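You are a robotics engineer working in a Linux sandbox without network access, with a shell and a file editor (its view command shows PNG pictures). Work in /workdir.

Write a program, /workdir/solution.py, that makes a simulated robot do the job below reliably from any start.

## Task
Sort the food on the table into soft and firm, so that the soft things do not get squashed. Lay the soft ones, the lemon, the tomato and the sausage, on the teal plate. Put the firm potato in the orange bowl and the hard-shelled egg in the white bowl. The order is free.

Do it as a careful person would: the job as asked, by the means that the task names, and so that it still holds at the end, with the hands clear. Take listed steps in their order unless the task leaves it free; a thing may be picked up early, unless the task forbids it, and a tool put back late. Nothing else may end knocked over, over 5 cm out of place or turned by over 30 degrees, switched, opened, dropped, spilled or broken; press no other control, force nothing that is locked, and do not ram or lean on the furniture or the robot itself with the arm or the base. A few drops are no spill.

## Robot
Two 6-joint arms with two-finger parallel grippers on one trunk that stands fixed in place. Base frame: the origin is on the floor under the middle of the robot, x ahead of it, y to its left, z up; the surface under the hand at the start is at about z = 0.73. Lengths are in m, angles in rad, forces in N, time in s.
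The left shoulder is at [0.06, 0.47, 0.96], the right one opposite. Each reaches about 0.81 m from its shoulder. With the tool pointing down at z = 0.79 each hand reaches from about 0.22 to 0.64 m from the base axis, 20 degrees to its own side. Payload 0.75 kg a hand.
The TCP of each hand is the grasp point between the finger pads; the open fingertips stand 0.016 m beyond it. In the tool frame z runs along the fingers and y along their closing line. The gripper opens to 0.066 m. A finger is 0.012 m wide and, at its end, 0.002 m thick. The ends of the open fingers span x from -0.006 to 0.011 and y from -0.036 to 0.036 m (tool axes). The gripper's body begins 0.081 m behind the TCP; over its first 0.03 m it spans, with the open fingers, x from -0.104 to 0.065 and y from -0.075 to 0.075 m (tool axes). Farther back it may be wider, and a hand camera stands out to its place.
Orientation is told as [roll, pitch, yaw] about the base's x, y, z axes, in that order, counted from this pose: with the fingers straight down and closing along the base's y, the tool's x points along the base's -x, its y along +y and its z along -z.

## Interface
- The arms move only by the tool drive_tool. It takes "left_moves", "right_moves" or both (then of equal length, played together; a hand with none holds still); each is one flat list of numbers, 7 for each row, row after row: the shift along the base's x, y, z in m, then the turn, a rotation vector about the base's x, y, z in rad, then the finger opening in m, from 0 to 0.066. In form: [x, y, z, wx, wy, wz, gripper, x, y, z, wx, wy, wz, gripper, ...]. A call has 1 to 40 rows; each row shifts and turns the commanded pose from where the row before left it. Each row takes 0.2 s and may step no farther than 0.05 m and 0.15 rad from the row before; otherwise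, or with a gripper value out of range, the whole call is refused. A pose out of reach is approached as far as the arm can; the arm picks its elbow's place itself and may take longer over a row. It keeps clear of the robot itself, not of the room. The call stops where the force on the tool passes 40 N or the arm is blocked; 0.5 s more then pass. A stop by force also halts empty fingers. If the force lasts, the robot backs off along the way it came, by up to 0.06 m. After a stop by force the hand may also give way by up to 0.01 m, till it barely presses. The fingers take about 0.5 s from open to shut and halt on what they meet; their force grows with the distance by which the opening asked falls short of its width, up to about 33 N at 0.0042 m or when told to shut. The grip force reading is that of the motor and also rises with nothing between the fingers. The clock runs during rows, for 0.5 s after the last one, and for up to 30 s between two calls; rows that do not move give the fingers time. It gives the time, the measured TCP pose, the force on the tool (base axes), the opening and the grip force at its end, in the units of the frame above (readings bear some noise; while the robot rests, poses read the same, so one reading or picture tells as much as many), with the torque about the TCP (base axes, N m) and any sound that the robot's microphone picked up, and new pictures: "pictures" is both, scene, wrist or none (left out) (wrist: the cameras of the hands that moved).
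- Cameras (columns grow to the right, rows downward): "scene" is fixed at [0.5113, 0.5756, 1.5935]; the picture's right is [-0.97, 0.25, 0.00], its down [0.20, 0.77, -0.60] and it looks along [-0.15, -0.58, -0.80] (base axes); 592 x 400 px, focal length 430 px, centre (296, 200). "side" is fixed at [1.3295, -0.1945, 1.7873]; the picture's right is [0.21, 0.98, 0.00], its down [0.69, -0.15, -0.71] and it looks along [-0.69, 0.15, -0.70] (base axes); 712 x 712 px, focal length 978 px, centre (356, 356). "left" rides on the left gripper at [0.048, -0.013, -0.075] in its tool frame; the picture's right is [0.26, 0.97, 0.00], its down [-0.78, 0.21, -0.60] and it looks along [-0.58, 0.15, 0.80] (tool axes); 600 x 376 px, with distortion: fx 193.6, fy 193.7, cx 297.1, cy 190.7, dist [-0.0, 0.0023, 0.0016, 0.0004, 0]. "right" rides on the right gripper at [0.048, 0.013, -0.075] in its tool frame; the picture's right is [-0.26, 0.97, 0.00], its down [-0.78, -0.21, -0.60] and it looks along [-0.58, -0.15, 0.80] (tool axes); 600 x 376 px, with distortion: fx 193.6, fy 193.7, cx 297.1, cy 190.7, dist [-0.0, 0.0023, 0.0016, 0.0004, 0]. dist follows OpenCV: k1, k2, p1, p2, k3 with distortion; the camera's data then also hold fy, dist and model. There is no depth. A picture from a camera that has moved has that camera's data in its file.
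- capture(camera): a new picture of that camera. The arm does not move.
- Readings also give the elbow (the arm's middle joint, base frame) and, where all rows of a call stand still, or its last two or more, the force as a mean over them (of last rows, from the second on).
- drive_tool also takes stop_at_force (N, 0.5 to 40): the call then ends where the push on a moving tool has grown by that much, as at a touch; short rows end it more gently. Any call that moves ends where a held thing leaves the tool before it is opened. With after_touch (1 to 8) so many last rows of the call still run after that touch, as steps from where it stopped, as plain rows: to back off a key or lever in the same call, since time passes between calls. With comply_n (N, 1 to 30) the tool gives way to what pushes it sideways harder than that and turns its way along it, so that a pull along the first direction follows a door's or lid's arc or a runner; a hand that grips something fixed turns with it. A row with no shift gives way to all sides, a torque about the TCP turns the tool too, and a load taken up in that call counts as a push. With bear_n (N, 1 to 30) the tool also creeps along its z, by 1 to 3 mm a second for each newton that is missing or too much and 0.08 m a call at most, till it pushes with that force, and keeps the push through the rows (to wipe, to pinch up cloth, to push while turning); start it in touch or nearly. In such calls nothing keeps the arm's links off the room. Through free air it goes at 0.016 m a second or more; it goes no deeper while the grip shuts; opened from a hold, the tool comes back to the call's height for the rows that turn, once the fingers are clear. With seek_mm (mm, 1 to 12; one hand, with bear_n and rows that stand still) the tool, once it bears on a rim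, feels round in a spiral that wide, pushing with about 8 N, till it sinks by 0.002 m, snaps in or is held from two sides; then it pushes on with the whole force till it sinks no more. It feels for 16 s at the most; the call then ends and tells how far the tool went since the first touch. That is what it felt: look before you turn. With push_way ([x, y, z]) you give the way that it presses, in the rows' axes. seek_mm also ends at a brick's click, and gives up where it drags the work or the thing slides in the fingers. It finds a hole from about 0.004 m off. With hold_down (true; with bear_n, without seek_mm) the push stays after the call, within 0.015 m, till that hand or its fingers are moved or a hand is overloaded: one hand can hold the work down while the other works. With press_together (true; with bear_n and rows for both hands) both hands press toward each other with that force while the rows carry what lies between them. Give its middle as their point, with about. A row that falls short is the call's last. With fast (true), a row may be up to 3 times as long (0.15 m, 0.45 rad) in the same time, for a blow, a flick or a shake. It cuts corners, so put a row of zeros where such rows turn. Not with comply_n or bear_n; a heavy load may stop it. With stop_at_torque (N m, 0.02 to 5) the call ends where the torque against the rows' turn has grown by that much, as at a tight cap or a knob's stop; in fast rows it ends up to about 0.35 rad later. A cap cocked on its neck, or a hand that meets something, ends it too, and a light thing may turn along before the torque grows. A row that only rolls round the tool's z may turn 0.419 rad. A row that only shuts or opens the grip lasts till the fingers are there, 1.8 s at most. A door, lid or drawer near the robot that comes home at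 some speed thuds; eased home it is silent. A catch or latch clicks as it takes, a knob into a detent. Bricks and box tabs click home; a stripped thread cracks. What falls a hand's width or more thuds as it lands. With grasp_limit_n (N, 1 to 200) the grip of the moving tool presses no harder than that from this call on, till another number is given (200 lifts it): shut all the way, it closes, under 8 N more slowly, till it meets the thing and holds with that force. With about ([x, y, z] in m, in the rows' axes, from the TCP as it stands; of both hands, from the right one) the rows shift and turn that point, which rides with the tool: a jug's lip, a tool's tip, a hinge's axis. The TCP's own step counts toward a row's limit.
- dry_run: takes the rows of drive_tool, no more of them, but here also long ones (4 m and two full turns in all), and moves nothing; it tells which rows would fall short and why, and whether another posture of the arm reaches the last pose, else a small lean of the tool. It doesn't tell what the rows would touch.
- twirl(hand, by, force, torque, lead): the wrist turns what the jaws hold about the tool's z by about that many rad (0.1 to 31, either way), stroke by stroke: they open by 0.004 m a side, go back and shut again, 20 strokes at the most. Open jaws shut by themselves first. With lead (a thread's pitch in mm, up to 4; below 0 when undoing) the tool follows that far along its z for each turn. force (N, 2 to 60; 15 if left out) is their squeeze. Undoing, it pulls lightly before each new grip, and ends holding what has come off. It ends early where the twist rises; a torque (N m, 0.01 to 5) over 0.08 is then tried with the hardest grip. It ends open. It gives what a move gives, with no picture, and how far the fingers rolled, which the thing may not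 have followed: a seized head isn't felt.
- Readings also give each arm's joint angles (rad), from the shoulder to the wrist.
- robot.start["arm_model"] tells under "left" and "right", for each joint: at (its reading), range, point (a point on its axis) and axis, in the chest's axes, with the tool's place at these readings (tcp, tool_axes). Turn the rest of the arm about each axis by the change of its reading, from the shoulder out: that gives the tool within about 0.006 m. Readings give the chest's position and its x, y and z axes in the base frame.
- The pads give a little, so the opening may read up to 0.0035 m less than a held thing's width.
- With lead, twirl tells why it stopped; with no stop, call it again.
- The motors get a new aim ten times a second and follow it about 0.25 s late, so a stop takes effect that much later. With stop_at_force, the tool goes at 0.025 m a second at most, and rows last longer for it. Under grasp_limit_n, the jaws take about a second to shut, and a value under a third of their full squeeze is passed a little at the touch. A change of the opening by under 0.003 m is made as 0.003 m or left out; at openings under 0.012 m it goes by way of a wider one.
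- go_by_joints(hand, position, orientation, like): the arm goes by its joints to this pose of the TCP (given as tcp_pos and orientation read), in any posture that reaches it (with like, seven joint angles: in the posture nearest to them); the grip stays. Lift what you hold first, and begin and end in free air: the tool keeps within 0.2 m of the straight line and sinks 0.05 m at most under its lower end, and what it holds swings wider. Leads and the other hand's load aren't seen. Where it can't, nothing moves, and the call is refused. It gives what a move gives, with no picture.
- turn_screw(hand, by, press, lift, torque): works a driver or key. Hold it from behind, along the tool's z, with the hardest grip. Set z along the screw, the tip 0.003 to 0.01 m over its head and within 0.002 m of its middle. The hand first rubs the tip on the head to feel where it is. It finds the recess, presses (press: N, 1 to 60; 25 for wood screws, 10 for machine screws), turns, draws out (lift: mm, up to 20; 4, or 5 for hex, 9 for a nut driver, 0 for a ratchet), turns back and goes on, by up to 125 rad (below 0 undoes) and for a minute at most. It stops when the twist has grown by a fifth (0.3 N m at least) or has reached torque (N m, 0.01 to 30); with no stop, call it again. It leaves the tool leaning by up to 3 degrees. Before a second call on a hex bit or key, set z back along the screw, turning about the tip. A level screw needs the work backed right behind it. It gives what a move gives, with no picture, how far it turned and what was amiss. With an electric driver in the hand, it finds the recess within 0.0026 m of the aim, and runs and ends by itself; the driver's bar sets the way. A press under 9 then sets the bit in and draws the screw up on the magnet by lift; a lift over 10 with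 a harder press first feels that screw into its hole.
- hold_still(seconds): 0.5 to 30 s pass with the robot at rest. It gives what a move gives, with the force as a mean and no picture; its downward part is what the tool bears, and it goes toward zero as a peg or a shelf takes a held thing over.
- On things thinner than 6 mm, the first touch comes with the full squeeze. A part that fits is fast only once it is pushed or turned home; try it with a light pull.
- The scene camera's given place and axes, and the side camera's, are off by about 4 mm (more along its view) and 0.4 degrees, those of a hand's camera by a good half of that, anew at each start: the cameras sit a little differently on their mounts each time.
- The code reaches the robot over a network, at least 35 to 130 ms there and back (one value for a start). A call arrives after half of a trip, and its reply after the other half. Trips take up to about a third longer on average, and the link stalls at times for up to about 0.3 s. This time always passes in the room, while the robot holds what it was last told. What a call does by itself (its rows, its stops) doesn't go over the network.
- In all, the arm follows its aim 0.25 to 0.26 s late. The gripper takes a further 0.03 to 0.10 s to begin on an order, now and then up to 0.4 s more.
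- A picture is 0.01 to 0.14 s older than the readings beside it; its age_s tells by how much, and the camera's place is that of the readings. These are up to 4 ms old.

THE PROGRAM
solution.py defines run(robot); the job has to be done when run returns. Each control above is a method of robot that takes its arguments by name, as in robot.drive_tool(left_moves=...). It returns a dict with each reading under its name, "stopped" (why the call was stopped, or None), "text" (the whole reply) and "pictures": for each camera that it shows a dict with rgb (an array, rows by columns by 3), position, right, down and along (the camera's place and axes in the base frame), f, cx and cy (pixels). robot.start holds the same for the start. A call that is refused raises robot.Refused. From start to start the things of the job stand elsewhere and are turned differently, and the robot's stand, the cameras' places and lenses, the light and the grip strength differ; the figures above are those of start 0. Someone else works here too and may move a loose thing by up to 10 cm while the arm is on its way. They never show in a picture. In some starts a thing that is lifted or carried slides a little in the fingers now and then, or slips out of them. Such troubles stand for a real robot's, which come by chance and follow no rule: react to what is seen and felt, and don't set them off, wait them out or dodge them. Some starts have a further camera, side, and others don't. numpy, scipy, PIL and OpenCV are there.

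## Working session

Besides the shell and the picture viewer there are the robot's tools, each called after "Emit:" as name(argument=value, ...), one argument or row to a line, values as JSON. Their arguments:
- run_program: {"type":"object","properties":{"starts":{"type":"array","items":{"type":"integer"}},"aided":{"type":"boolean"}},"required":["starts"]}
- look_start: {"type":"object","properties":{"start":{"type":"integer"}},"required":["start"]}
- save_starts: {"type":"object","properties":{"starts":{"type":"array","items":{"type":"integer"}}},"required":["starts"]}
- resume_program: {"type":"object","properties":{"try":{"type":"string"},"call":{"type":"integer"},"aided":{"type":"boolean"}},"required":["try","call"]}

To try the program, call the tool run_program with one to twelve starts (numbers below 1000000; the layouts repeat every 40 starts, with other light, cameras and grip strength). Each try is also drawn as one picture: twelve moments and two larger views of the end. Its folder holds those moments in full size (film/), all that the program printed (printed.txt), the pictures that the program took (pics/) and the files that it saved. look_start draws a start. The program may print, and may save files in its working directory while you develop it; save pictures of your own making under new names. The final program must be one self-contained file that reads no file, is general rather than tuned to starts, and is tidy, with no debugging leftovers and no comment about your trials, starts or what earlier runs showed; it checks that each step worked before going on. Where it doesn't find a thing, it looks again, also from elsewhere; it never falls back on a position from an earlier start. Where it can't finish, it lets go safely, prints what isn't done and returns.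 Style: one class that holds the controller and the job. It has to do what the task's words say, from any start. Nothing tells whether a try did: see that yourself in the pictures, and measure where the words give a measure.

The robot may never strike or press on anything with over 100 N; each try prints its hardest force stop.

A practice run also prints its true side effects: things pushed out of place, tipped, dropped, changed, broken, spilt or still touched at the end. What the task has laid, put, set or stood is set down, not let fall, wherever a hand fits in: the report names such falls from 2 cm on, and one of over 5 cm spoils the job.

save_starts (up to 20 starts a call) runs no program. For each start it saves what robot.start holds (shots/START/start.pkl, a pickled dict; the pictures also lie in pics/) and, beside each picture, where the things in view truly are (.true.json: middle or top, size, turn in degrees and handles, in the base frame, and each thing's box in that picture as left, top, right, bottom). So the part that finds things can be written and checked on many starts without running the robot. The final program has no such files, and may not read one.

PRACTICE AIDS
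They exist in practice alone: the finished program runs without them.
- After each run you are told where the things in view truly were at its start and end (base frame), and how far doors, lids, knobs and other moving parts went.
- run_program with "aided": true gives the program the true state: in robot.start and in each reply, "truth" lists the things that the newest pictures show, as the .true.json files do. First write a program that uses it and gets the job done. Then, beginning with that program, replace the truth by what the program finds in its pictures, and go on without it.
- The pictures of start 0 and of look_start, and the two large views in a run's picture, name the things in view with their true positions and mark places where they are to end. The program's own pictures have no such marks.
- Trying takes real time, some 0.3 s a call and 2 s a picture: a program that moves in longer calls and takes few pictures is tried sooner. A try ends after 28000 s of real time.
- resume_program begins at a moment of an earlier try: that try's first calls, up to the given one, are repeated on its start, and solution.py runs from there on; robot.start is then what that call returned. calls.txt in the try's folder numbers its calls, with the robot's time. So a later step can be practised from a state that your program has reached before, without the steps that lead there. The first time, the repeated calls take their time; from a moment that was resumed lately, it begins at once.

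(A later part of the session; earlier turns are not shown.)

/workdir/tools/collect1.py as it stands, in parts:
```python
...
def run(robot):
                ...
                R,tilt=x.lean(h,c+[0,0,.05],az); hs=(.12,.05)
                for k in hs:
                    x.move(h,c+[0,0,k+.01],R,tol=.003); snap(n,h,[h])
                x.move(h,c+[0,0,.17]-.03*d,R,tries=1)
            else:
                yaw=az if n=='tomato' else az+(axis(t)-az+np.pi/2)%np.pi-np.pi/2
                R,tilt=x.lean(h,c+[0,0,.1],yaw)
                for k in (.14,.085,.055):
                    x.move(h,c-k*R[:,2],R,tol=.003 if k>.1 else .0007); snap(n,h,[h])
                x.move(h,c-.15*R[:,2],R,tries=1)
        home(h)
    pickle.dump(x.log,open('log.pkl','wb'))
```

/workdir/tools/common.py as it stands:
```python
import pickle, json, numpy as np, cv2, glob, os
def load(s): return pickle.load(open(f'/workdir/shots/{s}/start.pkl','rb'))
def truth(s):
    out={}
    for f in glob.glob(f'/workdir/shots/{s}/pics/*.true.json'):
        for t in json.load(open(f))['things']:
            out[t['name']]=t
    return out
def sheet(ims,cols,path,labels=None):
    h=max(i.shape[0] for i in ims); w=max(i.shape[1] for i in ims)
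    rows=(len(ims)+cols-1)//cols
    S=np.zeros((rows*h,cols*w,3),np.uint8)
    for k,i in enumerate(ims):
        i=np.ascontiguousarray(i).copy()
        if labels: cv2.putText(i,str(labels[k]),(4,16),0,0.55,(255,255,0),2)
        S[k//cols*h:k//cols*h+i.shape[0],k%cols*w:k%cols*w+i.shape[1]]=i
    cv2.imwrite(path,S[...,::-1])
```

```bash
cd /workdir; cat > tools/motion_part.py <<'E'
import numpy as np, pickle, cv2
from scipy.spatial.transform import Rotation
DOWN=np.diag([-1.,1,-1]); JOINTS=[0,1,3,4,5,6]
PLAY=np.array([.0035,.023,.011,.004,.006,.006])
def turn(v): return Rotation.from_rotvec(v).as_matrix()
def between(A,B): return Rotation.from_matrix(B@A.T).as_rotvec()
class Mover:
    def __init__(s,robot):
        s.robot=robot; s.now=robot.start; s.log=[('start',None,robot.start)]; s.steps=[]
        s.lag={h:np.zeros(6) for h in('left','right')}; s.opening={'left':.066,'right':.066}
    def pose(s,h): return np.array(s.now[h+'_tcp_pos']),Rotation.from_euler('xyz',s.now[h+'_orientation']).as_matrix()@DOWN
    def shoulder(s,h): return np.array(s.robot.start['arm_model'][h]['point'][1])+s.robot.start['chest position']
    def forward(s,h,q):
        m=s.robot.start['arm_model'][h]; A,t=np.eye(3),np.array(s.robot.start['chest position'],float); axes,points=[],[]
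        for j,angle in zip(JOINTS,q):
            a,p=np.array(m['axis'][j]),np.array(m['point'][j]); axes.append(A@a); points.append(A@p+t)
            B=turn(a*(angle-m['at'][j])); t,A=t+A@(p-B@p),A@B
        tcp=A@m['tcp']+t
        return tcp,A@np.transpose(m['tool_axes']),np.vstack([np.cross(axes,tcp-np.array(points)).T,np.transpose(axes)])
    def inverse(s,h,p,R):
        q=np.array(s.now[h+'_joint angles'])[JOINTS]
        for _ in range(30):
            P,A,J=s.forward(h,q); e=np.r_[p-P,between(A,R)]
            if np.abs(e).max()<1e-5: break
            q=q+np.clip(np.linalg.solve(J.T@J+1e-5*np.eye(6),J.T@e),-.3,.3)
        return q
    def drive(s,h,twist,step=.03,hold=0,**kw):
        n=int(max(1,np.ceil(np.linalg.norm(twist[:3])/step),np.ceil(np.linalg.norm(twist[3:])/.12)))
        rows=(list(twist/n)+[s.opening[h]])*n+([0]*6+[s.opening[h]])*hold
        s.now=s.robot.drive_tool(**{h+'_moves':[float(x) for x in rows]},**kw)
    def step(s,h,p,R,**kw):
        here=s.inverse(h,*s.pose(h)); there=s.inverse(h,p,R); dq=there-here; lag=s.lag[h]
        edge=.9*PLAY*np.sign(dq)
        lead=np.where((edge-lag)*dq>0,lag+(edge-lag)*np.clip(np.abs(dq)/.002,0,1),lag)
        p0,R0,_=s.forward(h,here+lag); p1,R1,_=s.forward(h,there+lead)
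        s.drive(h,np.r_[p1-p0,between(R0,R1)],**kw)
        got=s.inverse(h,*s.pose(h))
        s.lag[h]=np.clip(there+lead-got,-PLAY,PLAY)
        s.steps.append((dq,lag,lead,got-here,np.r_[p1-p0,between(R0,R1)],s.pose(h)))
        return np.r_[p-s.pose(h)[0],between(s.pose(h)[1],R)]
    def move(s,h,p,R,tol=.001,tries=4,**kw):
        out=[]
        for k in range(tries):
            miss=s.step(h,np.array(p,float),R,**kw); out.append((miss[:3]*1000).round(1).tolist()+[round(float(np.degrees(np.linalg.norm(miss[3:]))),1)])
            if np.linalg.norm(miss[:3])<tol or s.now['stopped']: break
        print('   ',h,np.round(p,3),out,s.now['stopped'] or '')
    def lean(s,h,p,yaw,reach=.57):
        d=p-s.shoulder(h); az=np.arctan2(d[1],d[0])
        for tilt in np.arange(0,1.0,.02):
            R=turn(tilt*np.array([np.sin(az),-np.cos(az),0]))@turn([0,0,yaw])@DOWN
            if np.linalg.norm(d-.2*R[:,2])<reach: break
        return R,tilt
E
cat tools/motion_part.py - > solution.py <<'E'
def run(robot):
    x=Mover(robot); h='right'; rng=np.random.default_rng(1)
    for c in ([.583,-.23,.86],[.34,-.1,.86],[.33,-.3,.86]):
        c=np.array(c); R,t=x.lean(h,c,.4)
        x.move(h,c+[0,0,.05],R)
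        for k in range(6): x.move(h,c+[0,0,.04-.008*k]+rng.normal(size=3)*.002,R,tries=3,hold=k%2*2)
    pickle.dump(x.steps,open('log.pkl','wb'))
E
cat > /tmp/a.py <<'E'
import sys,pickle,numpy as np
np.set_printoptions(precision=0,suppress=True,linewidth=200)
for dq,lag,lead,got,tw,_ in pickle.load(open(sys.argv[1]+'/log.pkl','rb'))[:36]:
    print('want',(dq*1000).round().astype(int),'cmd',((dq+lead-lag)*1000).round().astype(int),'got',(got*1000).round().astype(int))
E
```

```text
(no output)
```

Emit:
run_program(
  starts=[1],
  aided=true,
)

```text
start 1: the program ran to its end; ended at 59 s after 56 calls; force stops 0; side effects: none; picture: runs/009_start1/film.png
truly, at the start (base frame, m): lemon middle [0.419, 0.062, 0.758]; teal melamine plate middle [0.621, 0.2, 0.74], turned 1.0 degrees; tomato middle [0.3, 0.041, 0.756]; sausage middle [0.418, 0.223, 0.742]; potato middle [0.333, -0.067, 0.756], turned -78.0 degrees; orange melamine bowl middle [0.615, -0.042, 0.758], turned -51.0 degrees; egg middle [0.306, -0.33, 0.749], turned 44.0 degrees; white melamine bowl middle [0.583, -0.23, 0.758], turned -180.0 degrees; cream checker middle [0.493, -0.36, 0.746], turned -168.0 degrees; cream checker middle [0.453, -0.4, 0.746], turned -118.0 degrees; cream checker middle [0.533, -0.4, 0.746], turned -171.0 degrees; cream checker middle [0.453, -0.48, 0.746], turned -119.0 degrees
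truly, at the end (base frame, m): lemon middle [0.419, 0.062, 0.758]; teal melamine plate middle [0.621, 0.2, 0.74], turned 1.0 degrees; tomato middle [0.3, 0.041, 0.756]; sausage middle [0.418, 0.223, 0.742]; potato middle [0.333, -0.067, 0.756], turned -78.0 degrees; orange melamine bowl middle [0.615, -0.042, 0.758], turned -51.0 degrees; egg middle [0.306, -0.33, 0.749], turned 44.0 degrees; white melamine bowl middle [0.583, -0.23, 0.758], turned -180.0 degrees; cream checker middle [0.453, -0.4, 0.746], turned -118.0 degrees; cream checker middle [0.493, -0.36, 0.746], turned -168.0 degrees; cream checker middle [0.453, -0.48, 0.746], turned -119.0 degrees; cream checker middle [0.533, -0.4, 0.746], turned -171.0 degrees; cream checker middle [0.493, -0.52, 0.746], turned -177.0 degrees; cream checker middle [0.453, -0.56, 0.746], turned -100.0 degrees; cream checker middle [0.573, -0.52, 0.746], turned -105.0 degrees; cream checker middle [0.533, -0.56, 0.746], turned -148.0 degrees
    right [ 0.583 -0.23   0.91 ] [[1.4, 1.0, 8.5, 1.0], [-2.5, 0.4, -3.4, 0.3], [-1.0, -0.5, 4.7, 0.3], [0.9, 0.5, 3.5, 0.5]] 
    right [ 0.584 -0.228  0.901] [[0.8, -1.2, -0.1, 0.4], [-0.2, 0.6, 0.4, 0.4]] 
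    right [ 0.58  -0.228  0.893] [[1.1, 0.3, 3.2, 0.5], [-1.7, -0.5, -5.0, 0.4], [-1.3, -0.2, -1.1, 0.3]] 
    right [ 0.582 -0.229  0.885] [[0.1, -0.4, -1.6, 0.4], [0.7, 0.5, 3.1, 0.2], [-0.9, 0.5, -0.7, 0.3]] 
    right [ 0.584 -0.23   0.877] [[-0.1, 0.5, -0.5, 0.2]] 
    right [ 0.582 -0.23   0.867] [[1.8, 0.7, 4.8, 0.3], [0.8, 0.2, 1.5, 0.3], [-1.4, -0.1, -0.4, 0.3]] 
    right [ 0.584 -0.23   0.859] [[-1.5, 0.3, -2.2, 0.5], [-0.9, -0.2, 0.2, 0.4]] 
    right [ 0.34 -0.1   0.91] [[-1.5, 0.6, -3.1, 0.7], [1.5, 1.5, -0.8, 0.4], [0.2, -0.8, -1.4, 0.1], [-0.1, -0.2, 0.0, 0.1]] 
    right [ 0.338 -0.101  0.9  ] [[0.5, 0.1, -0.4, 0.2]] 
    right [ 0.339 -0.097  0.894] [[0.3, -1.6, 0.5, 0.1], [1.3, 1.2, 0.7, 0.5], [-1.8, -2.6, -2.7, 0.8]] 
    right [ 0.335 -0.104  0.884] [[0.1, -0.5, -0.2, 0.2]] 
    right [ 0.339 -0.1    0.876] [[-0.0, -1.0, -0.6, 0.3], [-1.5, -0.5, -0.4, 0.5], [0.4, 1.5, 0.2, 0.6]] 
    right [ 0.344 -0.102  0.867] [[0.3, 1.1, -0.3, 0.3], [0.2, 1.2, 1.6, 0.4], [-0.5, -0.5, 1.5, 0.4]] 
    right [ 0.344 -0.099  0.861] [[-0.8, -1.5, -0.2, 0.6], [-0.9, -1.1, -0.5, 0.3], [1.0, 1.6, 1.6, 0.5]] 
    right [ 0.33 -0.3   0.91] [[-3.1, -3.5, -7.9, 1.3], [1.3, 1.5, -2.4, 0.3], [0.6, 0.3, 1.3, 0.3], [0.3, -0.4, 1.0, 0.5]] 
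    right [ 0.329 -0.303  0.9  ] [[0.3, 1.8, 0.0, 0.1], [-0.3, 0.4, 0.9, 0.2], [-0.9, -0.2, -2.8, 0.6]] 
    right [ 0.33  -0.302  0.891] [[2.3, 0.3, 0.7, 0.2], [1.4, 0.5, 1.5, 0.4], [-0.6, -0.1, -2.1, 0.6]] 
    right [ 0.33  -0.302  0.884] [[1.5, 0.1, 0.2, 0.0], [1.0, 0.4, 1.4, 0.5], [-1.7, -0.2, -2.7, 0.7]] 
    right [ 0.33  -0.3    0.875] [[1.7, 1.1, 1.5, 0.2], [2.2, 0.4, 1.6, 0.4], [-1.1, 1.0, -0.3, 0.4]] 
    right [ 0.331 -0.298  0.869] [[0.2, 1.5, -0.3, 0.2], [0.7, -0.3, 1.2, 0.2], [-1.5, -1.3, -3.2, 0.6]] 
    right [ 0.328 -0.299  0.859] [[0.6, -0.1, -0.0, 0.3]]
```

```bash
cd /workdir; python3 /tmp/a.py $(ls -d runs/* | tail -1) | sed 's/  */ /g'
```

```text
want [-465 581 -646 0 -27 -861] cmd [-468 602 -656 -1 -32 -866] got [-470 588 -629 12 -38 -867]
want [ 5 -6 -16 -12 11 7] cmd [ 6 -41 -16 -12 11 11] got [ 1 3 -45 -7 28 1]
want [ 4 -9 29 -5 -17 6] cmd [ 4 -9 29 -5 -17 6] got [ 3 -1 28 0 -24 6]
want [ 2 -9 1 -5 7 0] cmd [ 2 -9 1 -5 11 0] got [ 3 -6 6 -9 6 1]
want [ 1 7 6 4 -21 1] cmd [ 1 51 11 7 -32 2] got [ 3 -1 21 4 -34 3]
want [ -2 8 -15 0 13 -1] cmd [ -6 8 -20 -1 13 -7] got [-4 1 0 2 -1 -3]
want [ 5 -5 35 -3 -23 4] cmd [ 9 -49 56 -6 -34 9] got [ 7 -2 39 -8 -23 4]
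want [-2 -3 -4 5 0 0] cmd [ -6 -3 -20 7 2 0] got [ -2 -3 -22 4 11 2]
want [ 0 -1 18 1 -11 -2] cmd [ 1 -1 20 1 -11 -10] got [ 0 0 12 0 -12 -3]
want [ -2 10 13 1 -17 -1] cmd [ -3 53 13 1 -17 -2] got [ -1 2 22 0 -26 -1]
want [ -1 8 -10 1 9 0] cmd [ -1 8 -21 1 11 0] got [ 0 9 -1 -2 2 0]
want [-1 -1 -9 2 7 0] cmd [ -1 -16 -9 2 7 0] got [ -4 2 -16 7 11 -4]
want [ 0 8 13 -5 -21 1] cmd [ 0 24 27 -7 -28 4] got [ 0 5 17 -7 -24 2]
want [ 1 0 35 2 -33 0] cmd [ 2 0 39 7 -36 1] got [ 0 0 52 5 -45 0]
want [ 1 1 -17 -3 12 1] cmd [ 1 1 -20 -7 12 1] got [ 0 3 -16 0 13 0]
want [ 1 -2 -1 -3 -2 0] cmd [ 1 -44 -1 -3 -10 1] got [ 1 0 -7 -7 -3 1]
want [-2 17 -6 5 -7 -2] cmd [ -7 61 -10 8 -10 -11] got [ -4 13 -4 7 -14 -4]
want [ 2 5 -2 -3 6 2] cmd [ 6 5 -2 -7 11 11] got [ 4 5 -1 -7 0 4]
want [ 492 -421 571 5 -66 492] cmd [ 493 -464 592 8 -77 493] got [ 494 -424 565 -7 -58 495]
want [-2 3 6 12 -7 -3] cmd [ -5 41 6 12 -7 -11] got [ 0 0 8 10 0 -1]
want [-1 3 -3 2 -8 -2] cmd [ -1 3 -21 2 -8 -2] got [-1 3 -7 4 -4 -2]
want [-1 1 4 -2 -4 0] cmd [-1 1 20 -7 -4 0] got [ 0 0 5 -3 -6 1]
want [ 2 8 23 1 -29 1] cmd [ 7 8 24 4 -30 8] got [ 3 4 27 -1 -32 3]
want [ 1 20 -11 2 -7 0] cmd [ 2 20 -27 2 -10 1] got [ 4 23 -14 1 -8 3]
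want [-3 -3 3 1 2 -2] cmd [ -4 -44 20 1 9 -5] got [-4 -3 5 6 7 -5]
want [ 1 0 -2 -5 -5 3] cmd [ 4 0 -20 -8 -9 11] got [ 2 -1 -11 -6 -7 13]
want [ -1 -11 66 1 -43 -10] cmd [ -1 -11 77 4 -45 -11] got [ 1 -12 65 0 -44 -6]
want [ -4 29 -22 1 -6 -6] cmd [ -5 70 -42 2 -7 -6] got [ -2 27 -21 0 -10 -2]
want [-2 2 -1 1 4 -4] cmd [-2 2 -1 1 11 -4] got [ -4 2 -3 3 2 -15]
want [ 3 -1 3 -2 3 11] cmd [ 7 -16 20 -7 3 11] got [ 2 0 2 -2 11 3]
want [-11 15 7 0 -30 -5] cmd [-17 30 7 0 -34 -16] got [-11 14 7 -2 -25 -2]
want [ 0 1 0 2 -5 -3] cmd [ 0 1 -5 7 -5 -3] got [-1 4 1 1 -3 -1]
want [ 1 -3 -1 1 -2 -2] cmd [ 3 -42 -8 1 -2 -2] got [ -1 0 0 6 -8 -11]
want [ 7 14 -8 -5 -4 14] cmd [ 8 58 -15 -8 -9 16] got [ 7 13 -6 -5 -14 19]
want [-1 1 -2 0 11 -5] cmd [ -2 1 -2 1 11 -11] got [ 0 3 -6 -2 10 -5]
want [-1 -2 4 2 1 0] cmd [ -2 -34 21 6 1 2] got [-2 0 8 5 4 -3]
```

```bash
cd /workdir; sed -i "s/edge=.9\*PLAY/edge=.8*PLAY/; s/^        print('   ',h,np.round/        if s.now['stopped']: print('   ',h,np.round/" tools/motion_part.py; sed -n '/^def axis/,$p' tools/collect1.py > tools/collect_tail.py; sed -i 's/tol=.003 if k>.1 else .0007)/tol=.003,tries=2)/' tools/collect_tail.py; cat tools/motion_part.py tools/collect_tail.py > solution.py
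```

```text
(no output)
```

Emit:
run_program(
  starts=[0,3,44,45,46,87,88,89],
  aided=true,
)

```text
start 0: the program ran to its end; ended at 87 s after 92 calls; force stops 0; side effects: none; picture: runs/010_start0/film.png
truly, at the start (base frame, m): lemon middle [0.318, 0.046, 0.758]; teal melamine plate middle [0.617, 0.123, 0.74], turned -102.0 degrees; tomato middle [0.375, -0.079, 0.756]; sausage middle [0.408, 0.198, 0.742]; potato middle [0.348, -0.199, 0.756], turned 14.0 degrees; orange melamine bowl middle [0.612, -0.132, 0.758], turned -1.0 degrees; egg middle [0.303, -0.247, 0.75], turned -104.0 degrees; white melamine bowl middle [0.538, -0.28, 0.758], turned 180.0 degrees; cream checker middle [0.448, -0.41, 0.746], turned -168.0 degrees; cream checker middle [0.408, -0.45, 0.746], turned -118.0 degrees; cream checker middle [0.488, -0.45, 0.746], turned -171.0 degrees; cream checker middle [0.408, -0.53, 0.746], turned -119.0 degrees; red checker middle [0.648, -0.45, 0.746], turned -135.0 degrees; red checker middle [0.608, -0.49, 0.746], turned -108.0 degrees; red checker middle [0.688, -0.41, 0.746], turned -107.0 degrees; cream checker middle [0.448, -0.57, 0.746], turned -177.0 degrees
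truly, at the end (base frame, m): lemon middle [0.318, 0.046, 0.758]; teal melamine plate middle [0.617, 0.123, 0.74], turned -102.0 degrees; tomato middle [0.375, -0.079, 0.756]; sausage middle [0.408, 0.198, 0.742]; potato middle [0.348, -0.199, 0.756], turned 14.0 degrees; orange melamine bowl middle [0.612, -0.132, 0.758], turned -1.0 degrees; egg middle [0.303, -0.247, 0.75], turned -104.0 degrees; white melamine bowl middle [0.538, -0.28, 0.758], turned 180.0 degrees; cream checker middle [0.408, -0.45, 0.746], turned -118.0 degrees; cream checker middle [0.448, -0.41, 0.746], turned -168.0 degrees

start 3: the program ran to its end; ended at 89 s after 84 calls; force stops 0; side effects: none; picture: runs/010_start3/film.png
truly, at the start (base frame, m): lemon middle [0.471, 0.361, 0.758]; teal melamine plate middle [0.687, 0.386, 0.74], turned 77.0 degrees; tomato middle [0.288, 0.141, 0.756]; sausage middle [0.319, 0.359, 0.742]; potato middle [0.415, 0.115, 0.756], turned 161.0 degrees; orange melamine bowl middle [0.655, 0.144, 0.758], turned -59.0 degrees; egg middle [0.365, 0.018, 0.749], turned -160.0 degrees; white melamine bowl middle [0.556, -0.03, 0.758], turned -180.0 degrees; cream checker middle [0.466, -0.16, 0.746], turned -168.0 degrees; cream checker middle [0.426, -0.2, 0.746], turned -118.0 degrees; cream checker middle [0.506, -0.2, 0.746], turned -171.0 degrees; cream checker middle [0.426, -0.28, 0.746], turned -119.0 degrees; cream checker middle [0.466, -0.32, 0.746], turned -177.0 degrees
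truly, at the end (base frame, m): lemon middle [0.471, 0.361, 0.758]; teal melamine plate middle [0.687, 0.386, 0.74], turned 77.0 degrees; tomato middle [0.288, 0.141, 0.756]; sausage middle [0.319, 0.359, 0.742]; potato middle [0.415, 0.115, 0.756], turned 161.0 degrees; orange melamine bowl middle [0.655, 0.144, 0.758], turned -59.0 degrees; egg middle [0.365, 0.018, 0.749], turned -160.0 degrees; white melamine bowl middle [0.556, -0.03, 0.758], turned -180.0 degrees; cream checker middle [0.426, -0.28, 0.746], turned -119.0 degrees; cream checker middle [0.426, -0.36, 0.746], turned -100.0 degrees; cream checker middle [0.426, -0.2, 0.746], turned -118.0 degrees; cream checker middle [0.466, -0.32, 0.746], turned -177.0 degrees; cream checker middle [0.426, -0.44, 0.746], turned -127.0 degrees

start 44: the program ran to its end; ended at 85 s after 81 calls; force stops 0; side effects: none; picture: runs/010_start44/film.png
truly, at the start (base frame, m): lemon middle [0.346, 0.097, 0.758]; teal melamine plate middle [0.593, 0.185, 0.74], turned 98.0 degrees; tomato middle [0.301, 0.009, 0.756]; sausage middle [0.295, 0.218, 0.742]; potato middle [0.337, -0.09, 0.756], turned -21.0 degrees; orange melamine bowl middle [0.48, -0.02, 0.758], turned -180.0 degrees; egg middle [0.259, -0.149, 0.749], turned -106.0 degrees; white melamine bowl middle [0.53, -0.169, 0.758], turned 177.0 degrees; cream checker middle [0.39, -0.31, 0.746], turned -168.0 degrees; cream checker middle [0.35, -0.35, 0.746], turned -118.0 degrees; cream checker middle [0.43, -0.35, 0.746], turned -171.0 degrees
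truly, at the end (base frame, m): lemon middle [0.346, 0.097, 0.758]; teal melamine plate middle [0.593, 0.185, 0.74], turned 98.0 degrees; tomato middle [0.301, 0.009, 0.756]; sausage middle [0.295, 0.218, 0.742]; potato middle [0.337, -0.09, 0.756], turned -21.0 degrees; orange melamine bowl middle [0.48, -0.02, 0.758], turned -180.0 degrees; egg middle [0.259, -0.149, 0.749], turned -106.0 degrees; white melamine bowl middle [0.53, -0.169, 0.758], turned 177.0 degrees; cream checker middle [0.35, -0.35, 0.746], turned -118.0 degrees; cream checker middle [0.39, -0.31, 0.746], turned -168.0 degrees; cream checker middle [0.35, -0.43, 0.746], turned -119.0 degrees; cream checker middle [0.43, -0.35, 0.746], turned -171.0 degrees; cream checker middle [0.39, -0.47, 0.746], turned -177.0 degrees; cream checker middle [0.35, -0.51, 0.746], turned -100.0 degrees

start 45: the program ran to its end; ended at 94 s after 96 calls; force stops 0; side effects: none; picture: runs/010_start45/film.png
truly, at the start (base frame, m): lemon middle [0.301, 0.025, 0.758]; teal melamine plate middle [0.608, 0.081, 0.74], turned 0.0 degrees; tomato middle [0.429, -0.023, 0.756]; sausage middle [0.339, 0.152, 0.742]; potato middle [0.402, -0.192, 0.756], turned -15.0 degrees; orange melamine bowl middle [0.625, -0.115, 0.758], turned 4.0 degrees; egg middle [0.325, -0.233, 0.749], turned -91.0 degrees; white melamine bowl middle [0.582, -0.279, 0.758], turned 81.0 degrees; cream checker middle [0.478, -0.41, 0.746], turned -168.0 degrees; cream checker middle [0.438, -0.45, 0.746], turned -118.0 degrees; cream checker middle [0.518, -0.45, 0.746], turned -171.0 degrees; cream checker middle [0.438, -0.53, 0.746], turned -119.0 degrees
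truly, at the end (base frame, m): lemon middle [0.301, 0.025, 0.758]; teal melamine plate middle [0.608, 0.081, 0.74], turned 0.0 degrees; tomato middle [0.429, -0.023, 0.756]; sausage middle [0.339, 0.152, 0.742]; potato middle [0.402, -0.192, 0.756], turned -15.0 degrees; orange melamine bowl middle [0.625, -0.115, 0.758], turned 4.0 degrees; egg middle [0.325, -0.233, 0.749], turned -91.0 degrees; white melamine bowl middle [0.582, -0.279, 0.758], turned 81.0 degrees

start 46: the program ran to its end; ended at 90 s after 85 calls; force stops 0; side effects: none; picture: runs/010_start46/film.png
truly, at the start (base frame, m): lemon middle [0.291, 0.215, 0.758]; teal melamine plate middle [0.568, 0.294, 0.74], turned 105.0 degrees; tomato middle [0.428, 0.081, 0.756]; sausage middle [0.283, 0.332, 0.742]; potato middle [0.301, 0.03, 0.756], turned -84.0 degrees; orange melamine bowl middle [0.569, 0.03, 0.758], turned 180.0 degrees; egg middle [0.244, -0.049, 0.749], turned -72.0 degrees; white melamine bowl middle [0.626, -0.126, 0.758], turned -97.0 degrees; cream checker middle [0.479, -0.26, 0.746], turned -168.0 degrees; cream checker middle [0.439, -0.3, 0.746], turned -118.0 degrees; cream checker middle [0.519, -0.3, 0.746], turned -171.0 degrees; cream checker middle [0.439, -0.38, 0.746], turned -119.0 degrees
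truly, at the end (base frame, m): lemon middle [0.291, 0.215, 0.758]; teal melamine plate middle [0.568, 0.294, 0.74], turned 105.0 degrees; tomato middle [0.428, 0.081, 0.756]; sausage middle [0.283, 0.332, 0.742]; potato middle [0.301, 0.03, 0.756], turned -84.0 degrees; orange melamine bowl middle [0.569, 0.03, 0.758], turned 180.0 degrees; egg middle [0.244, -0.049, 0.749], turned -72.0 degrees; white melamine bowl middle [0.626, -0.126, 0.758], turned -97.0 degrees; cream checker middle [0.439, -0.3, 0.746], turned -118.0 degrees; cream checker middle [0.439, -0.38, 0.746], turned -119.0 degrees

start 87: the program ran to its end; ended at 88 s after 89 calls; force stops 0; side effects: none; picture: runs/010_start87/film.png
truly, at the start (base frame, m): lemon middle [0.391, 0.06, 0.758]; teal melamine plate middle [0.615, 0.155, 0.74], turned 13.0 degrees; tomato middle [0.429, -0.102, 0.756]; sausage middle [0.377, 0.239, 0.742]; potato middle [0.455, -0.22, 0.756], turned 73.0 degrees; orange melamine bowl middle [0.593, -0.07, 0.758], turned 180.0 degrees; egg middle [0.32, -0.199, 0.749], turned -108.0 degrees; white melamine bowl middle [0.618, -0.241, 0.758], turned 97.0 degrees; cream checker middle [0.503, -0.36, 0.746], turned -168.0 degrees; cream checker middle [0.463, -0.4, 0.746], turned -118.0 degrees
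truly, at the end (base frame, m): lemon middle [0.391, 0.06, 0.758]; teal melamine plate middle [0.615, 0.155, 0.74], turned 13.0 degrees; tomato middle [0.429, -0.102, 0.756]; sausage middle [0.377, 0.239, 0.742]; potato middle [0.455, -0.22, 0.756], turned 73.0 degrees; orange melamine bowl middle [0.593, -0.07, 0.758], turned 180.0 degrees; egg middle [0.32, -0.199, 0.749], turned -108.0 degrees; white melamine bowl middle [0.618, -0.241, 0.758], turned 97.0 degrees

start 88: the program ran to its end; ended at 100 s after 97 calls; force stops 0; side effects: none; picture: runs/010_start88/film.png
truly, at the start (base frame, m): lemon middle [0.374, 0.124, 0.758]; teal melamine plate middle [0.662, 0.228, 0.74], turned -4.0 degrees; tomato middle [0.324, -0.039, 0.756]; sausage middle [0.33, 0.286, 0.742]; potato middle [0.448, -0.014, 0.756], turned -41.0 degrees; orange melamine bowl middle [0.589, -0.013, 0.758], turned -2.0 degrees; egg middle [0.354, -0.247, 0.75], turned 127.0 degrees; white melamine bowl middle [0.658, -0.188, 0.758], turned 2.0 degrees; cream checker middle [0.507, -0.31, 0.746], turned -168.0 degrees; cream checker middle [0.467, -0.35, 0.746], turned -118.0 degrees; cream checker middle [0.547, -0.35, 0.746], turned -171.0 degrees; cream checker middle [0.467, -0.43, 0.746], turned -119.0 degrees
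truly, at the end (base frame, m): lemon middle [0.374, 0.124, 0.758]; teal melamine plate middle [0.662, 0.228, 0.74], turned -4.0 degrees; tomato middle [0.324, -0.039, 0.756]; sausage middle [0.33, 0.286, 0.742]; potato middle [0.448, -0.014, 0.756], turned -41.0 degrees; orange melamine bowl middle [0.589, -0.013, 0.758], turned -2.0 degrees; egg middle [0.354, -0.247, 0.75], turned 127.0 degrees; white melamine bowl middle [0.658, -0.188, 0.758], turned 2.0 degrees; cream checker middle [0.467, -0.35, 0.746], turned -118.0 degrees

start 89: the program ran to its end; ended at 89 s after 84 calls; force stops 0; side effects: none; picture: runs/010_start89/film.png
truly, at the start (base frame, m): lemon middle [0.322, 0.088, 0.758]; teal melamine plate middle [0.696, 0.202, 0.74], turned 88.0 degrees; tomato middle [0.455, 0.139, 0.756]; sausage middle [0.322, 0.297, 0.742]; potato middle [0.369, -0.118, 0.756], turned 176.0 degrees; orange melamine bowl middle [0.553, -0.01, 0.758], turned 162.0 degrees; egg middle [0.478, -0.186, 0.749], turned -174.0 degrees; white melamine bowl middle [0.679, -0.188, 0.758], turned -84.0 degrees; cream checker middle [0.503, -0.31, 0.746], turned -168.0 degrees; cream checker middle [0.463, -0.35, 0.746], turned -118.0 degrees
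truly, at the end (base frame, m): lemon middle [0.322, 0.088, 0.758]; teal melamine plate middle [0.696, 0.202, 0.74], turned 88.0 degrees; tomato middle [0.455, 0.139, 0.756]; sausage middle [0.322, 0.297, 0.742]; potato middle [0.369, -0.118, 0.756], turned 176.0 degrees; orange melamine bowl middle [0.553, -0.01, 0.758], turned 162.0 degrees; egg middle [0.478, -0.186, 0.749], turned -174.0 degrees; white melamine bowl middle [0.679, -0.188, 0.758], turned -84.0 degrees; cream checker middle [0.463, -0.35, 0.746], turned -118.0 degrees
```

```bash
cd /workdir; cat > /tmp/a.py <<'E'
import sys; sys.path.insert(0,'/workdir/tools')
from common import *
runs=sorted(glob.glob('runs/007_*')+glob.glob('runs/010_*'))
ims={}
for r in runs:
    L=pickle.load(open(r+'/log.pkl','rb')); last={}
    for tag,h,rep in L[2:]: last[tag]=rep['pictures'][h]['rgb']
    for n in('tomato','lemon','potato','egg','sausage'): ims.setdefault(n,[]).append(cv2.resize(last[n][:230,190:410],(176,184),interpolation=cv2.INTER_AREA))
    for n in('orange melamine bowl','white melamine bowl','teal melamine plate'): ims.setdefault(n,[]).append(cv2.resize(last[n][:,100:500],(176,184),interpolation=cv2.INTER_AREA))
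sheet([i for v in ims.values() for i in v],len(runs),'view/a.png'); print(runs)
E
python3 /tmp/a.py
```

```text
['runs/007_start1', 'runs/007_start2', 'runs/010_start0', 'runs/010_start3', 'runs/010_start44', 'runs/010_start45', 'runs/010_start46', 'runs/010_start87', 'runs/010_start88', 'runs/010_start89']
```

View /workdir/view/a.png

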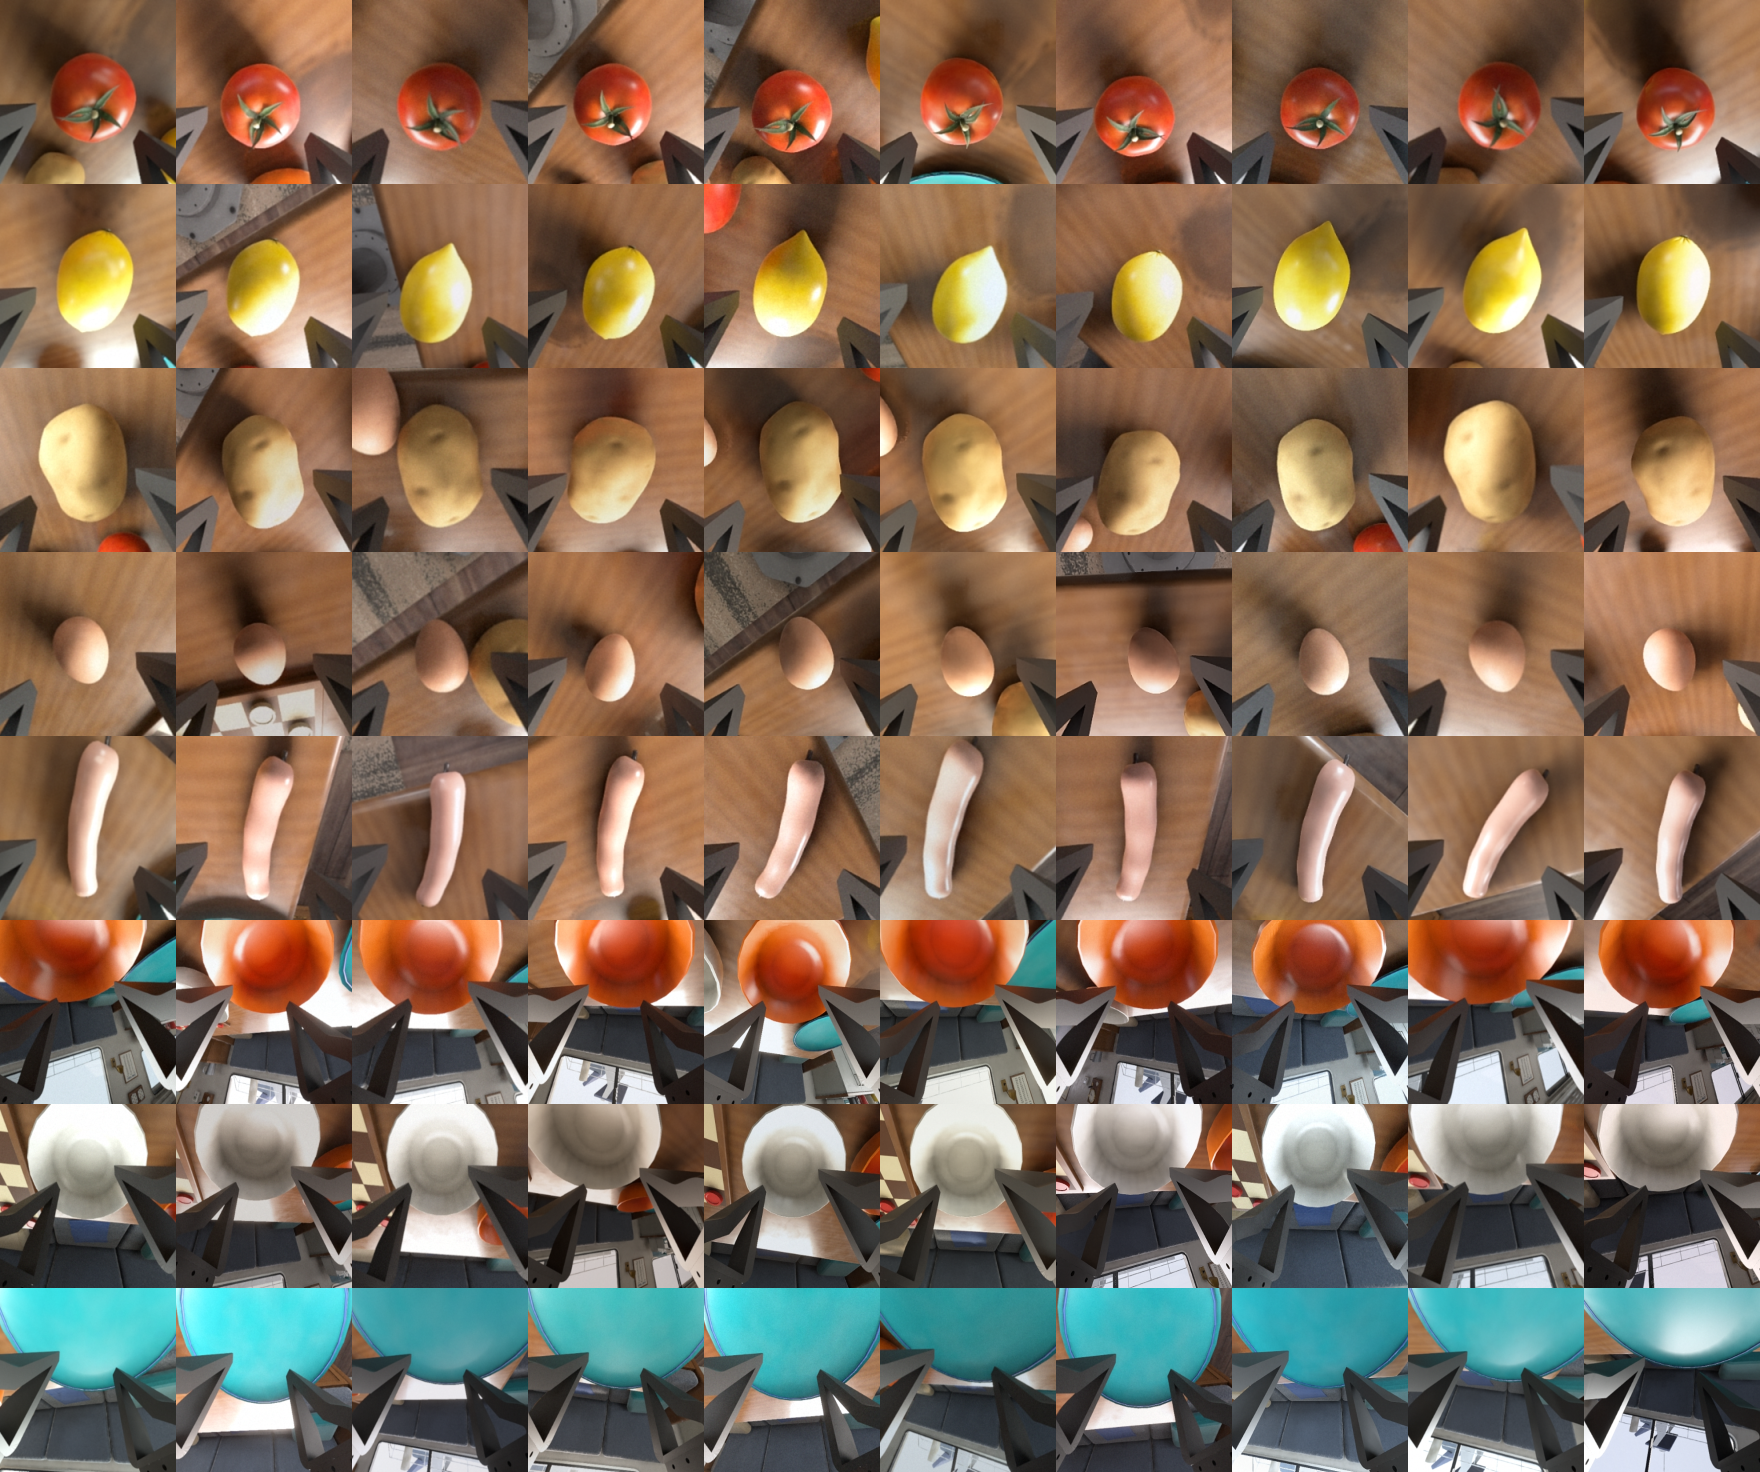

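```bash
cd /workdir; cat > /tmp/a.py <<'E'
import sys; sys.path.insert(0,'/workdir/tools')
from common import *; from kin import *
S=list(range(20))+list(range(40,60))+list(range(80,100))
out=[]
for h in('right','left'):
    L=pickle.load(open('runs/010_start0/log.pkl','rb'))
    st=[r['pictures'][h]['rgb'] for t,hh,r in L[2:] if hh==h]
    mx=np.percentile(np.array(st),75,axis=0)
    im=(255*(mx/255)**.6).astype(np.uint8)[100:330,150:480]
    im=cv2.resize(im,None,fx=2.6,fy=2.6,interpolation=cv2.INTER_CUBIC)
    d=load(0); p=d['pictures'][h]; R=rot(d[h+'_orientation']); t=np.array(d[h+'_tcp_pos'])
    C=np.array([p['right'],p['down'],p['along']])@R; o=R.T@(p['position']-t); print(h,o.round(4),C.round(4).tolist())
    for P in [(x,y,z) for x in(-.006,0,.006) for y in(-.033,.033) for z in (.016,0)]:
        c=C@(np.array(P)-o); u=(p['f']*c[:2]/c[2]+[p['cx'],p['cy']]-[150,100]+.5)*2.6-.5
        cv2.circle(im,tuple(u.round().astype(int)),2,(255,0,0) if P[2] else (0,255,0),-1)
    out.append(im)
sheet(out,2,'view/a.png')
E
python3 /tmp/a.py
```

```text
right [ 0.0493  0.0133 -0.0751] [[-0.2556, 0.9668, -0.0002], [-0.7763, -0.2054, -0.5961], [-0.5763, -0.1521, 0.803]]
left [ 0.0472 -0.0117 -0.0753] [[0.2565, 0.9666, -0.002], [-0.7759, 0.2046, -0.5967], [-0.5763, 0.1545, 0.8024]]
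```

View /workdir/view/a.png

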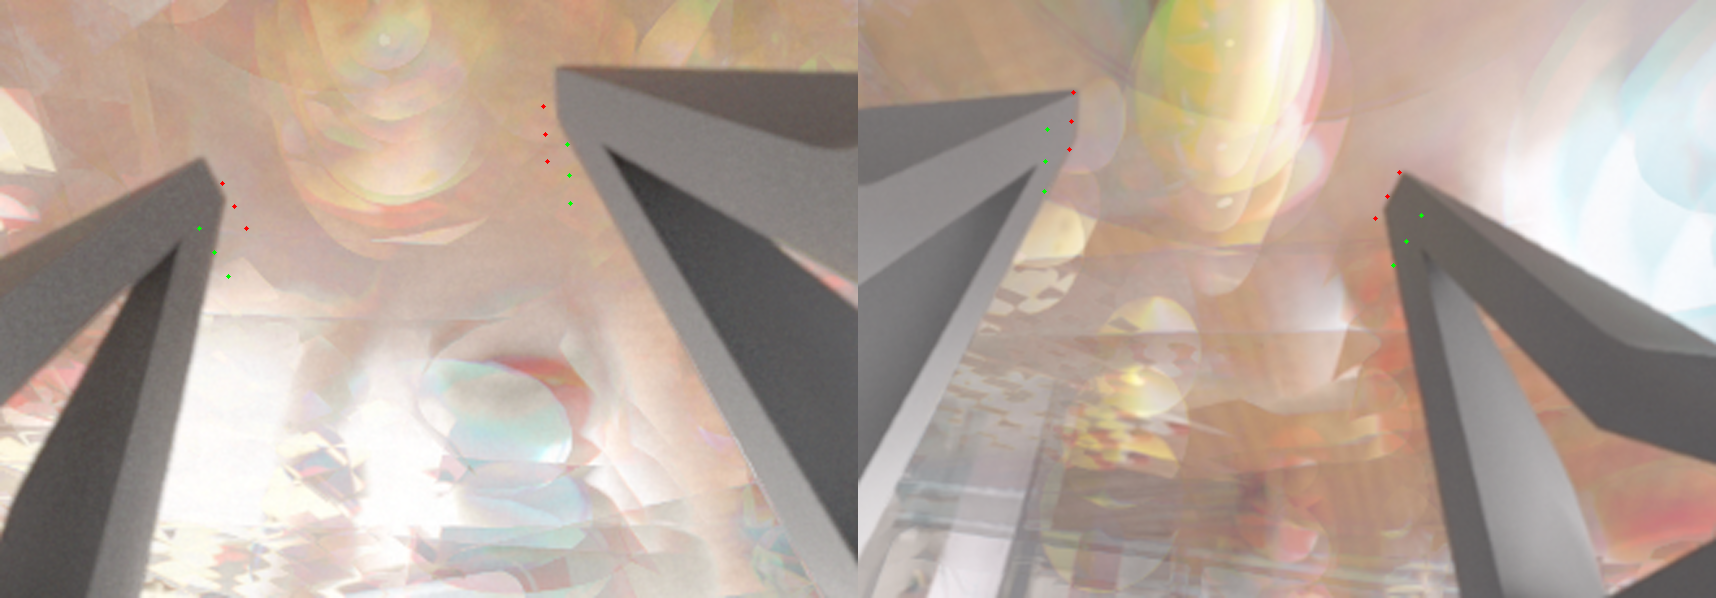

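```bash
cd /workdir; cat > tools/fitfinger.py <<'E'
import sys; sys.path.insert(0,'/workdir/tools')
from common import *; from kin import *
from scipy.optimize import least_squares
from scipy.ndimage import map_coordinates
np.set_printoptions(precision=4,suppress=True,linewidth=200)
S=list(range(20))+list(range(40,60))+list(range(80,100))
def proj(I,P):
    c=(P-I['o'])@I['C'].T; x,y=c[...,0]/c[...,2],c[...,1]/c[...,2]; k1,k2,p1,p2,k3=I['dist']; r=x*x+y*y; g=1+r*(k1+r*(k2+r*k3))
    return np.stack([I['f']*(x*g+2*p1*x*y+p2*(r+2*x*x))+I['cx'],I['fy']*(y*g+p1*(r+2*y*y)+2*p2*x*y)+I['cy']],-1)
def inst(d,h,ims):
    p=d['pictures'][h]; R=rot(d[h+'_orientation']); t=np.array(d[h+'_tcp_pos'])
    I={k:v for k,v in p.items() if k!='rgb'}; I['C']=np.array([p['right'],p['down'],p['along']])@R; I['o']=R.T@(p['position']-t); I['h']=h
    G=0
    for im in ims:
        b=cv2.GaussianBlur(np.sqrt(im.astype(np.float32)),(0,0),1.0); G=G+np.sqrt((cv2.Sobel(b,-1,1,0)**2+cv2.Sobel(b,-1,0,1)**2).sum(2))
    I['G']=G/len(ims); I['im']=ims[0]; return I
Is=[]
for s in S:
    d=load(s)
    for h in('left','right'): Is.append(inst(d,h,[d['pictures'][h]['rgb']])); Is[-1]['s']=s
for h in('left','right'): o=np.array([I['o'] for I in Is if I['h']==h]); print(h,o.mean(0),o.std(0))
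I=Is[0]
def back(px,y):
    u=(np.array(px)-[858,0])/2.6+[150,100]; r=np.r_[(u-[I['cx'],I['cy']])/I['f'],1]@I['C']; return I['o']+r*(y-I['o'][1])/r[1]
print(back((1078,92),-.033),back((1078,140),-.033),back((900,420),-.033),back((1402,172),.033),back((1385,208),.033),back((1455,590),.033))
g=np.array([-.02,.033,-.03,-.004,.033,.016,.006,.033,.016,.006,.035,.016,.02,.055,-.02])
def pts(g):
    A,B,C,D,E=g.reshape(5,3); P=[];T=[]
    for m in([1,1,1],[1,-1,1]):
        for a,b,ts in((A,B,np.linspace(0,.95,14)),(B,C,np.linspace(.25,.75,4)),(D,E,np.linspace(.08,1,14))):
            P+=[(a+(b-a)*t)*m for t in ts]; T+=[(b-a)*m]*len(ts)
    return np.array(P),np.array(T)
a=back((1455,590),.033); g[0:3]=a
grid=np.stack(np.meshgrid(*[np.arange(-.007,.0071,.001)]*3),-1).reshape(-1,3)
def coarse(I,P):
    u=proj(I,P[None]-grid[:,None]); G=cv2.GaussianBlur(I['G'],(0,0),1.2); v=map_coordinates(np.sqrt(G),[u[...,1],u[...,0]],order=1).mean(1)-.02*(grid**2).sum(1)/.002**2/9
    return grid[v.argmax()]
def edges(I,P,T,dl,w):
    u=proj(I,P-dl); t=proj(I,P-dl+T*.01)-u; n=t[:,::-1]*[1,-1]; n/=np.linalg.norm(n,axis=1)[:,None]
    k=np.arange(-w,w+.01,.25); q=u[:,None]+n[:,None]*k[:,None]; v=map_coordinates(I['G'],[q[...,1],q[...,0]],order=3,prefilter=False)
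    j=v.argmax(1); return q[np.arange(len(q)),j],n,(j>0)&(j<len(k)-1)&(v.max(1)>2)
# outer edge from the first picture
def ray(px): u=(np.array(px)-[858,0])/2.6+[150,100]; return np.r_[(u-[I['cx'],I['cy']])/I['f'],1]@I['C']
def r0(x):
    E=np.array([x[0],x[1],-.02]); D=np.array([.006,.035,.016]); out=[]
    for m,px in(([1,-1,1],(900,113)),([1,1,1],(1650,312))):
        n=np.cross(D*m-I['o'],E*m-I['o']); out.append(n@ray(px)/np.linalg.norm(n))
    return out
g[12:14]=least_squares(r0,[.02,.05]).x; print(g.reshape(5,3))
for it in range(5):
    P,T=pts(g)
    if it in(0,2): DL=np.array([coarse(I,P) for I in Is])
    E=[edges(I,P,T,dl,4 if it<2 else 2.5) for I,dl in zip(Is,DL)]
    for rep in range(3):
        P,T=pts(g)
        for k,(I,(q,n,ok)) in enumerate(zip(Is,E)):
            DL[k]=least_squares(lambda d:np.r_[((proj(I,P-d)-q)*n).sum(1)*ok,d/.005],DL[k],loss='soft_l1',f_scale=.4,x_scale=.001).x
        m=DL.mean(0); DL-=m
        free=[0,1,3,4,5,6,9,10,12,13]
        def res(x):
            G=g.copy(); G[free]=x; G[7:9]=G[4:6]; G[11]=G[5]; P,_=pts(G)
            return np.concatenate([((proj(I,P-d)-q)*n).sum(1)*ok for I,d,(q,n,ok) in zip(Is,DL,E)]+[(x-g[free])/.002])
        r=least_squares(res,g[free],loss='soft_l1',f_scale=.4,x_scale=.001); g[free]=r.x; g[7:9]=g[4:6]; g[11]=g[5]
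    print(it,g.reshape(5,3).round(4).tolist(),'res',np.median(np.abs(r.fun)).round(2),'mean',m,'std',DL.std(0))
print('L',DL[0::2].mean(0),'R',DL[1::2].mean(0))
ims=[];P,T=pts(g)
for I,d in list(zip(Is,DL))[:16]:
    im=cv2.resize(I['im'][100:280,150:450],None,fx=1.4,fy=1.4)
    for u in proj(I,P-d): cv2.circle(im,tuple(((u-[150,100]+.5)*1.4-.5).round().astype(int)),1,(0,255,0),-1)
    ims.append(im)
sheet(ims,4,'view/a.png'); pickle.dump({(I['s'],I['h']):d for I,d in zip(Is,DL)},open('tools/dl.pkl','wb'))
E
time python3 tools/fitfinger.py
```

```text
left [ 0.0477 -0.0126 -0.0754] [0.0007 0.0007 0.0001]
right [ 0.0477  0.0127 -0.0751] [0.0009 0.0009 0.0002]
[ 0.0041 -0.033   0.0206] [-0.0082 -0.033   0.0239] [-0.0046 -0.033  -0.046 ] [0.0068 0.033  0.0142] [-0.0017  0.033   0.0135] [-0.0166  0.033  -0.0512]
[[-0.0166  0.033  -0.0512]
 [-0.004   0.033   0.016 ]
 [ 0.006   0.033   0.016 ]
 [ 0.006   0.035   0.016 ]
 [ 0.0155  0.0415 -0.02  ]]
0 [[-0.0188, 0.036, -0.0512], [0.0018, 0.031, 0.0104], [-0.0008, 0.031, 0.0104], [0.011, 0.0328, 0.0104], [0.0176, 0.0441, -0.02]] res 0.32 mean [ 0.      0.0002 -0.    ] std [0.0022 0.0019 0.0023]
1 [[-0.019, 0.0363, -0.0512], [0.002, 0.0306, 0.0076], [0.0022, 0.0306, 0.0076], [0.012, 0.0327, 0.0076], [0.0176, 0.0444, -0.02]] res 0.32 mean [ 0.      0.0002 -0.    ] std [0.0022 0.0019 0.0023]
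2 [[-0.019, 0.0362, -0.0512], [0.0021, 0.0306, 0.0079], [-0.0107, 0.0306, 0.0079], [0.012, 0.0325, 0.0079], [0.0175, 0.0446, -0.02]] res 0.29 mean [ 0.      0.0002 -0.    ] std [0.0021 0.0019 0.0022]
3 [[-0.0188, 0.0362, -0.0512], [0.0019, 0.0307, 0.0075], [-0.0104, 0.0307, 0.0075], [0.012, 0.0326, 0.0075], [0.0175, 0.0447, -0.02]] res 0.23 mean [ 0.      0.0001 -0.    ] std [0.0021 0.0019 0.0022]
4 [[-0.0188, 0.0362, -0.0512], [0.0017, 0.0308, 0.007], [-0.0105, 0.0308, 0.007], [0.0121, 0.0329, 0.007], [0.0175, 0.0447, -0.02]] res 0.24 mean [ 0.      0.0001 -0.    ] std [0.0021 0.0019 0.0022]
L [ 0.0002  0.0011 -0.0002] R [-0.0002 -0.0011  0.0002]
real	0m15.806s
user	0m17.743s
sys	0m1.520s
```

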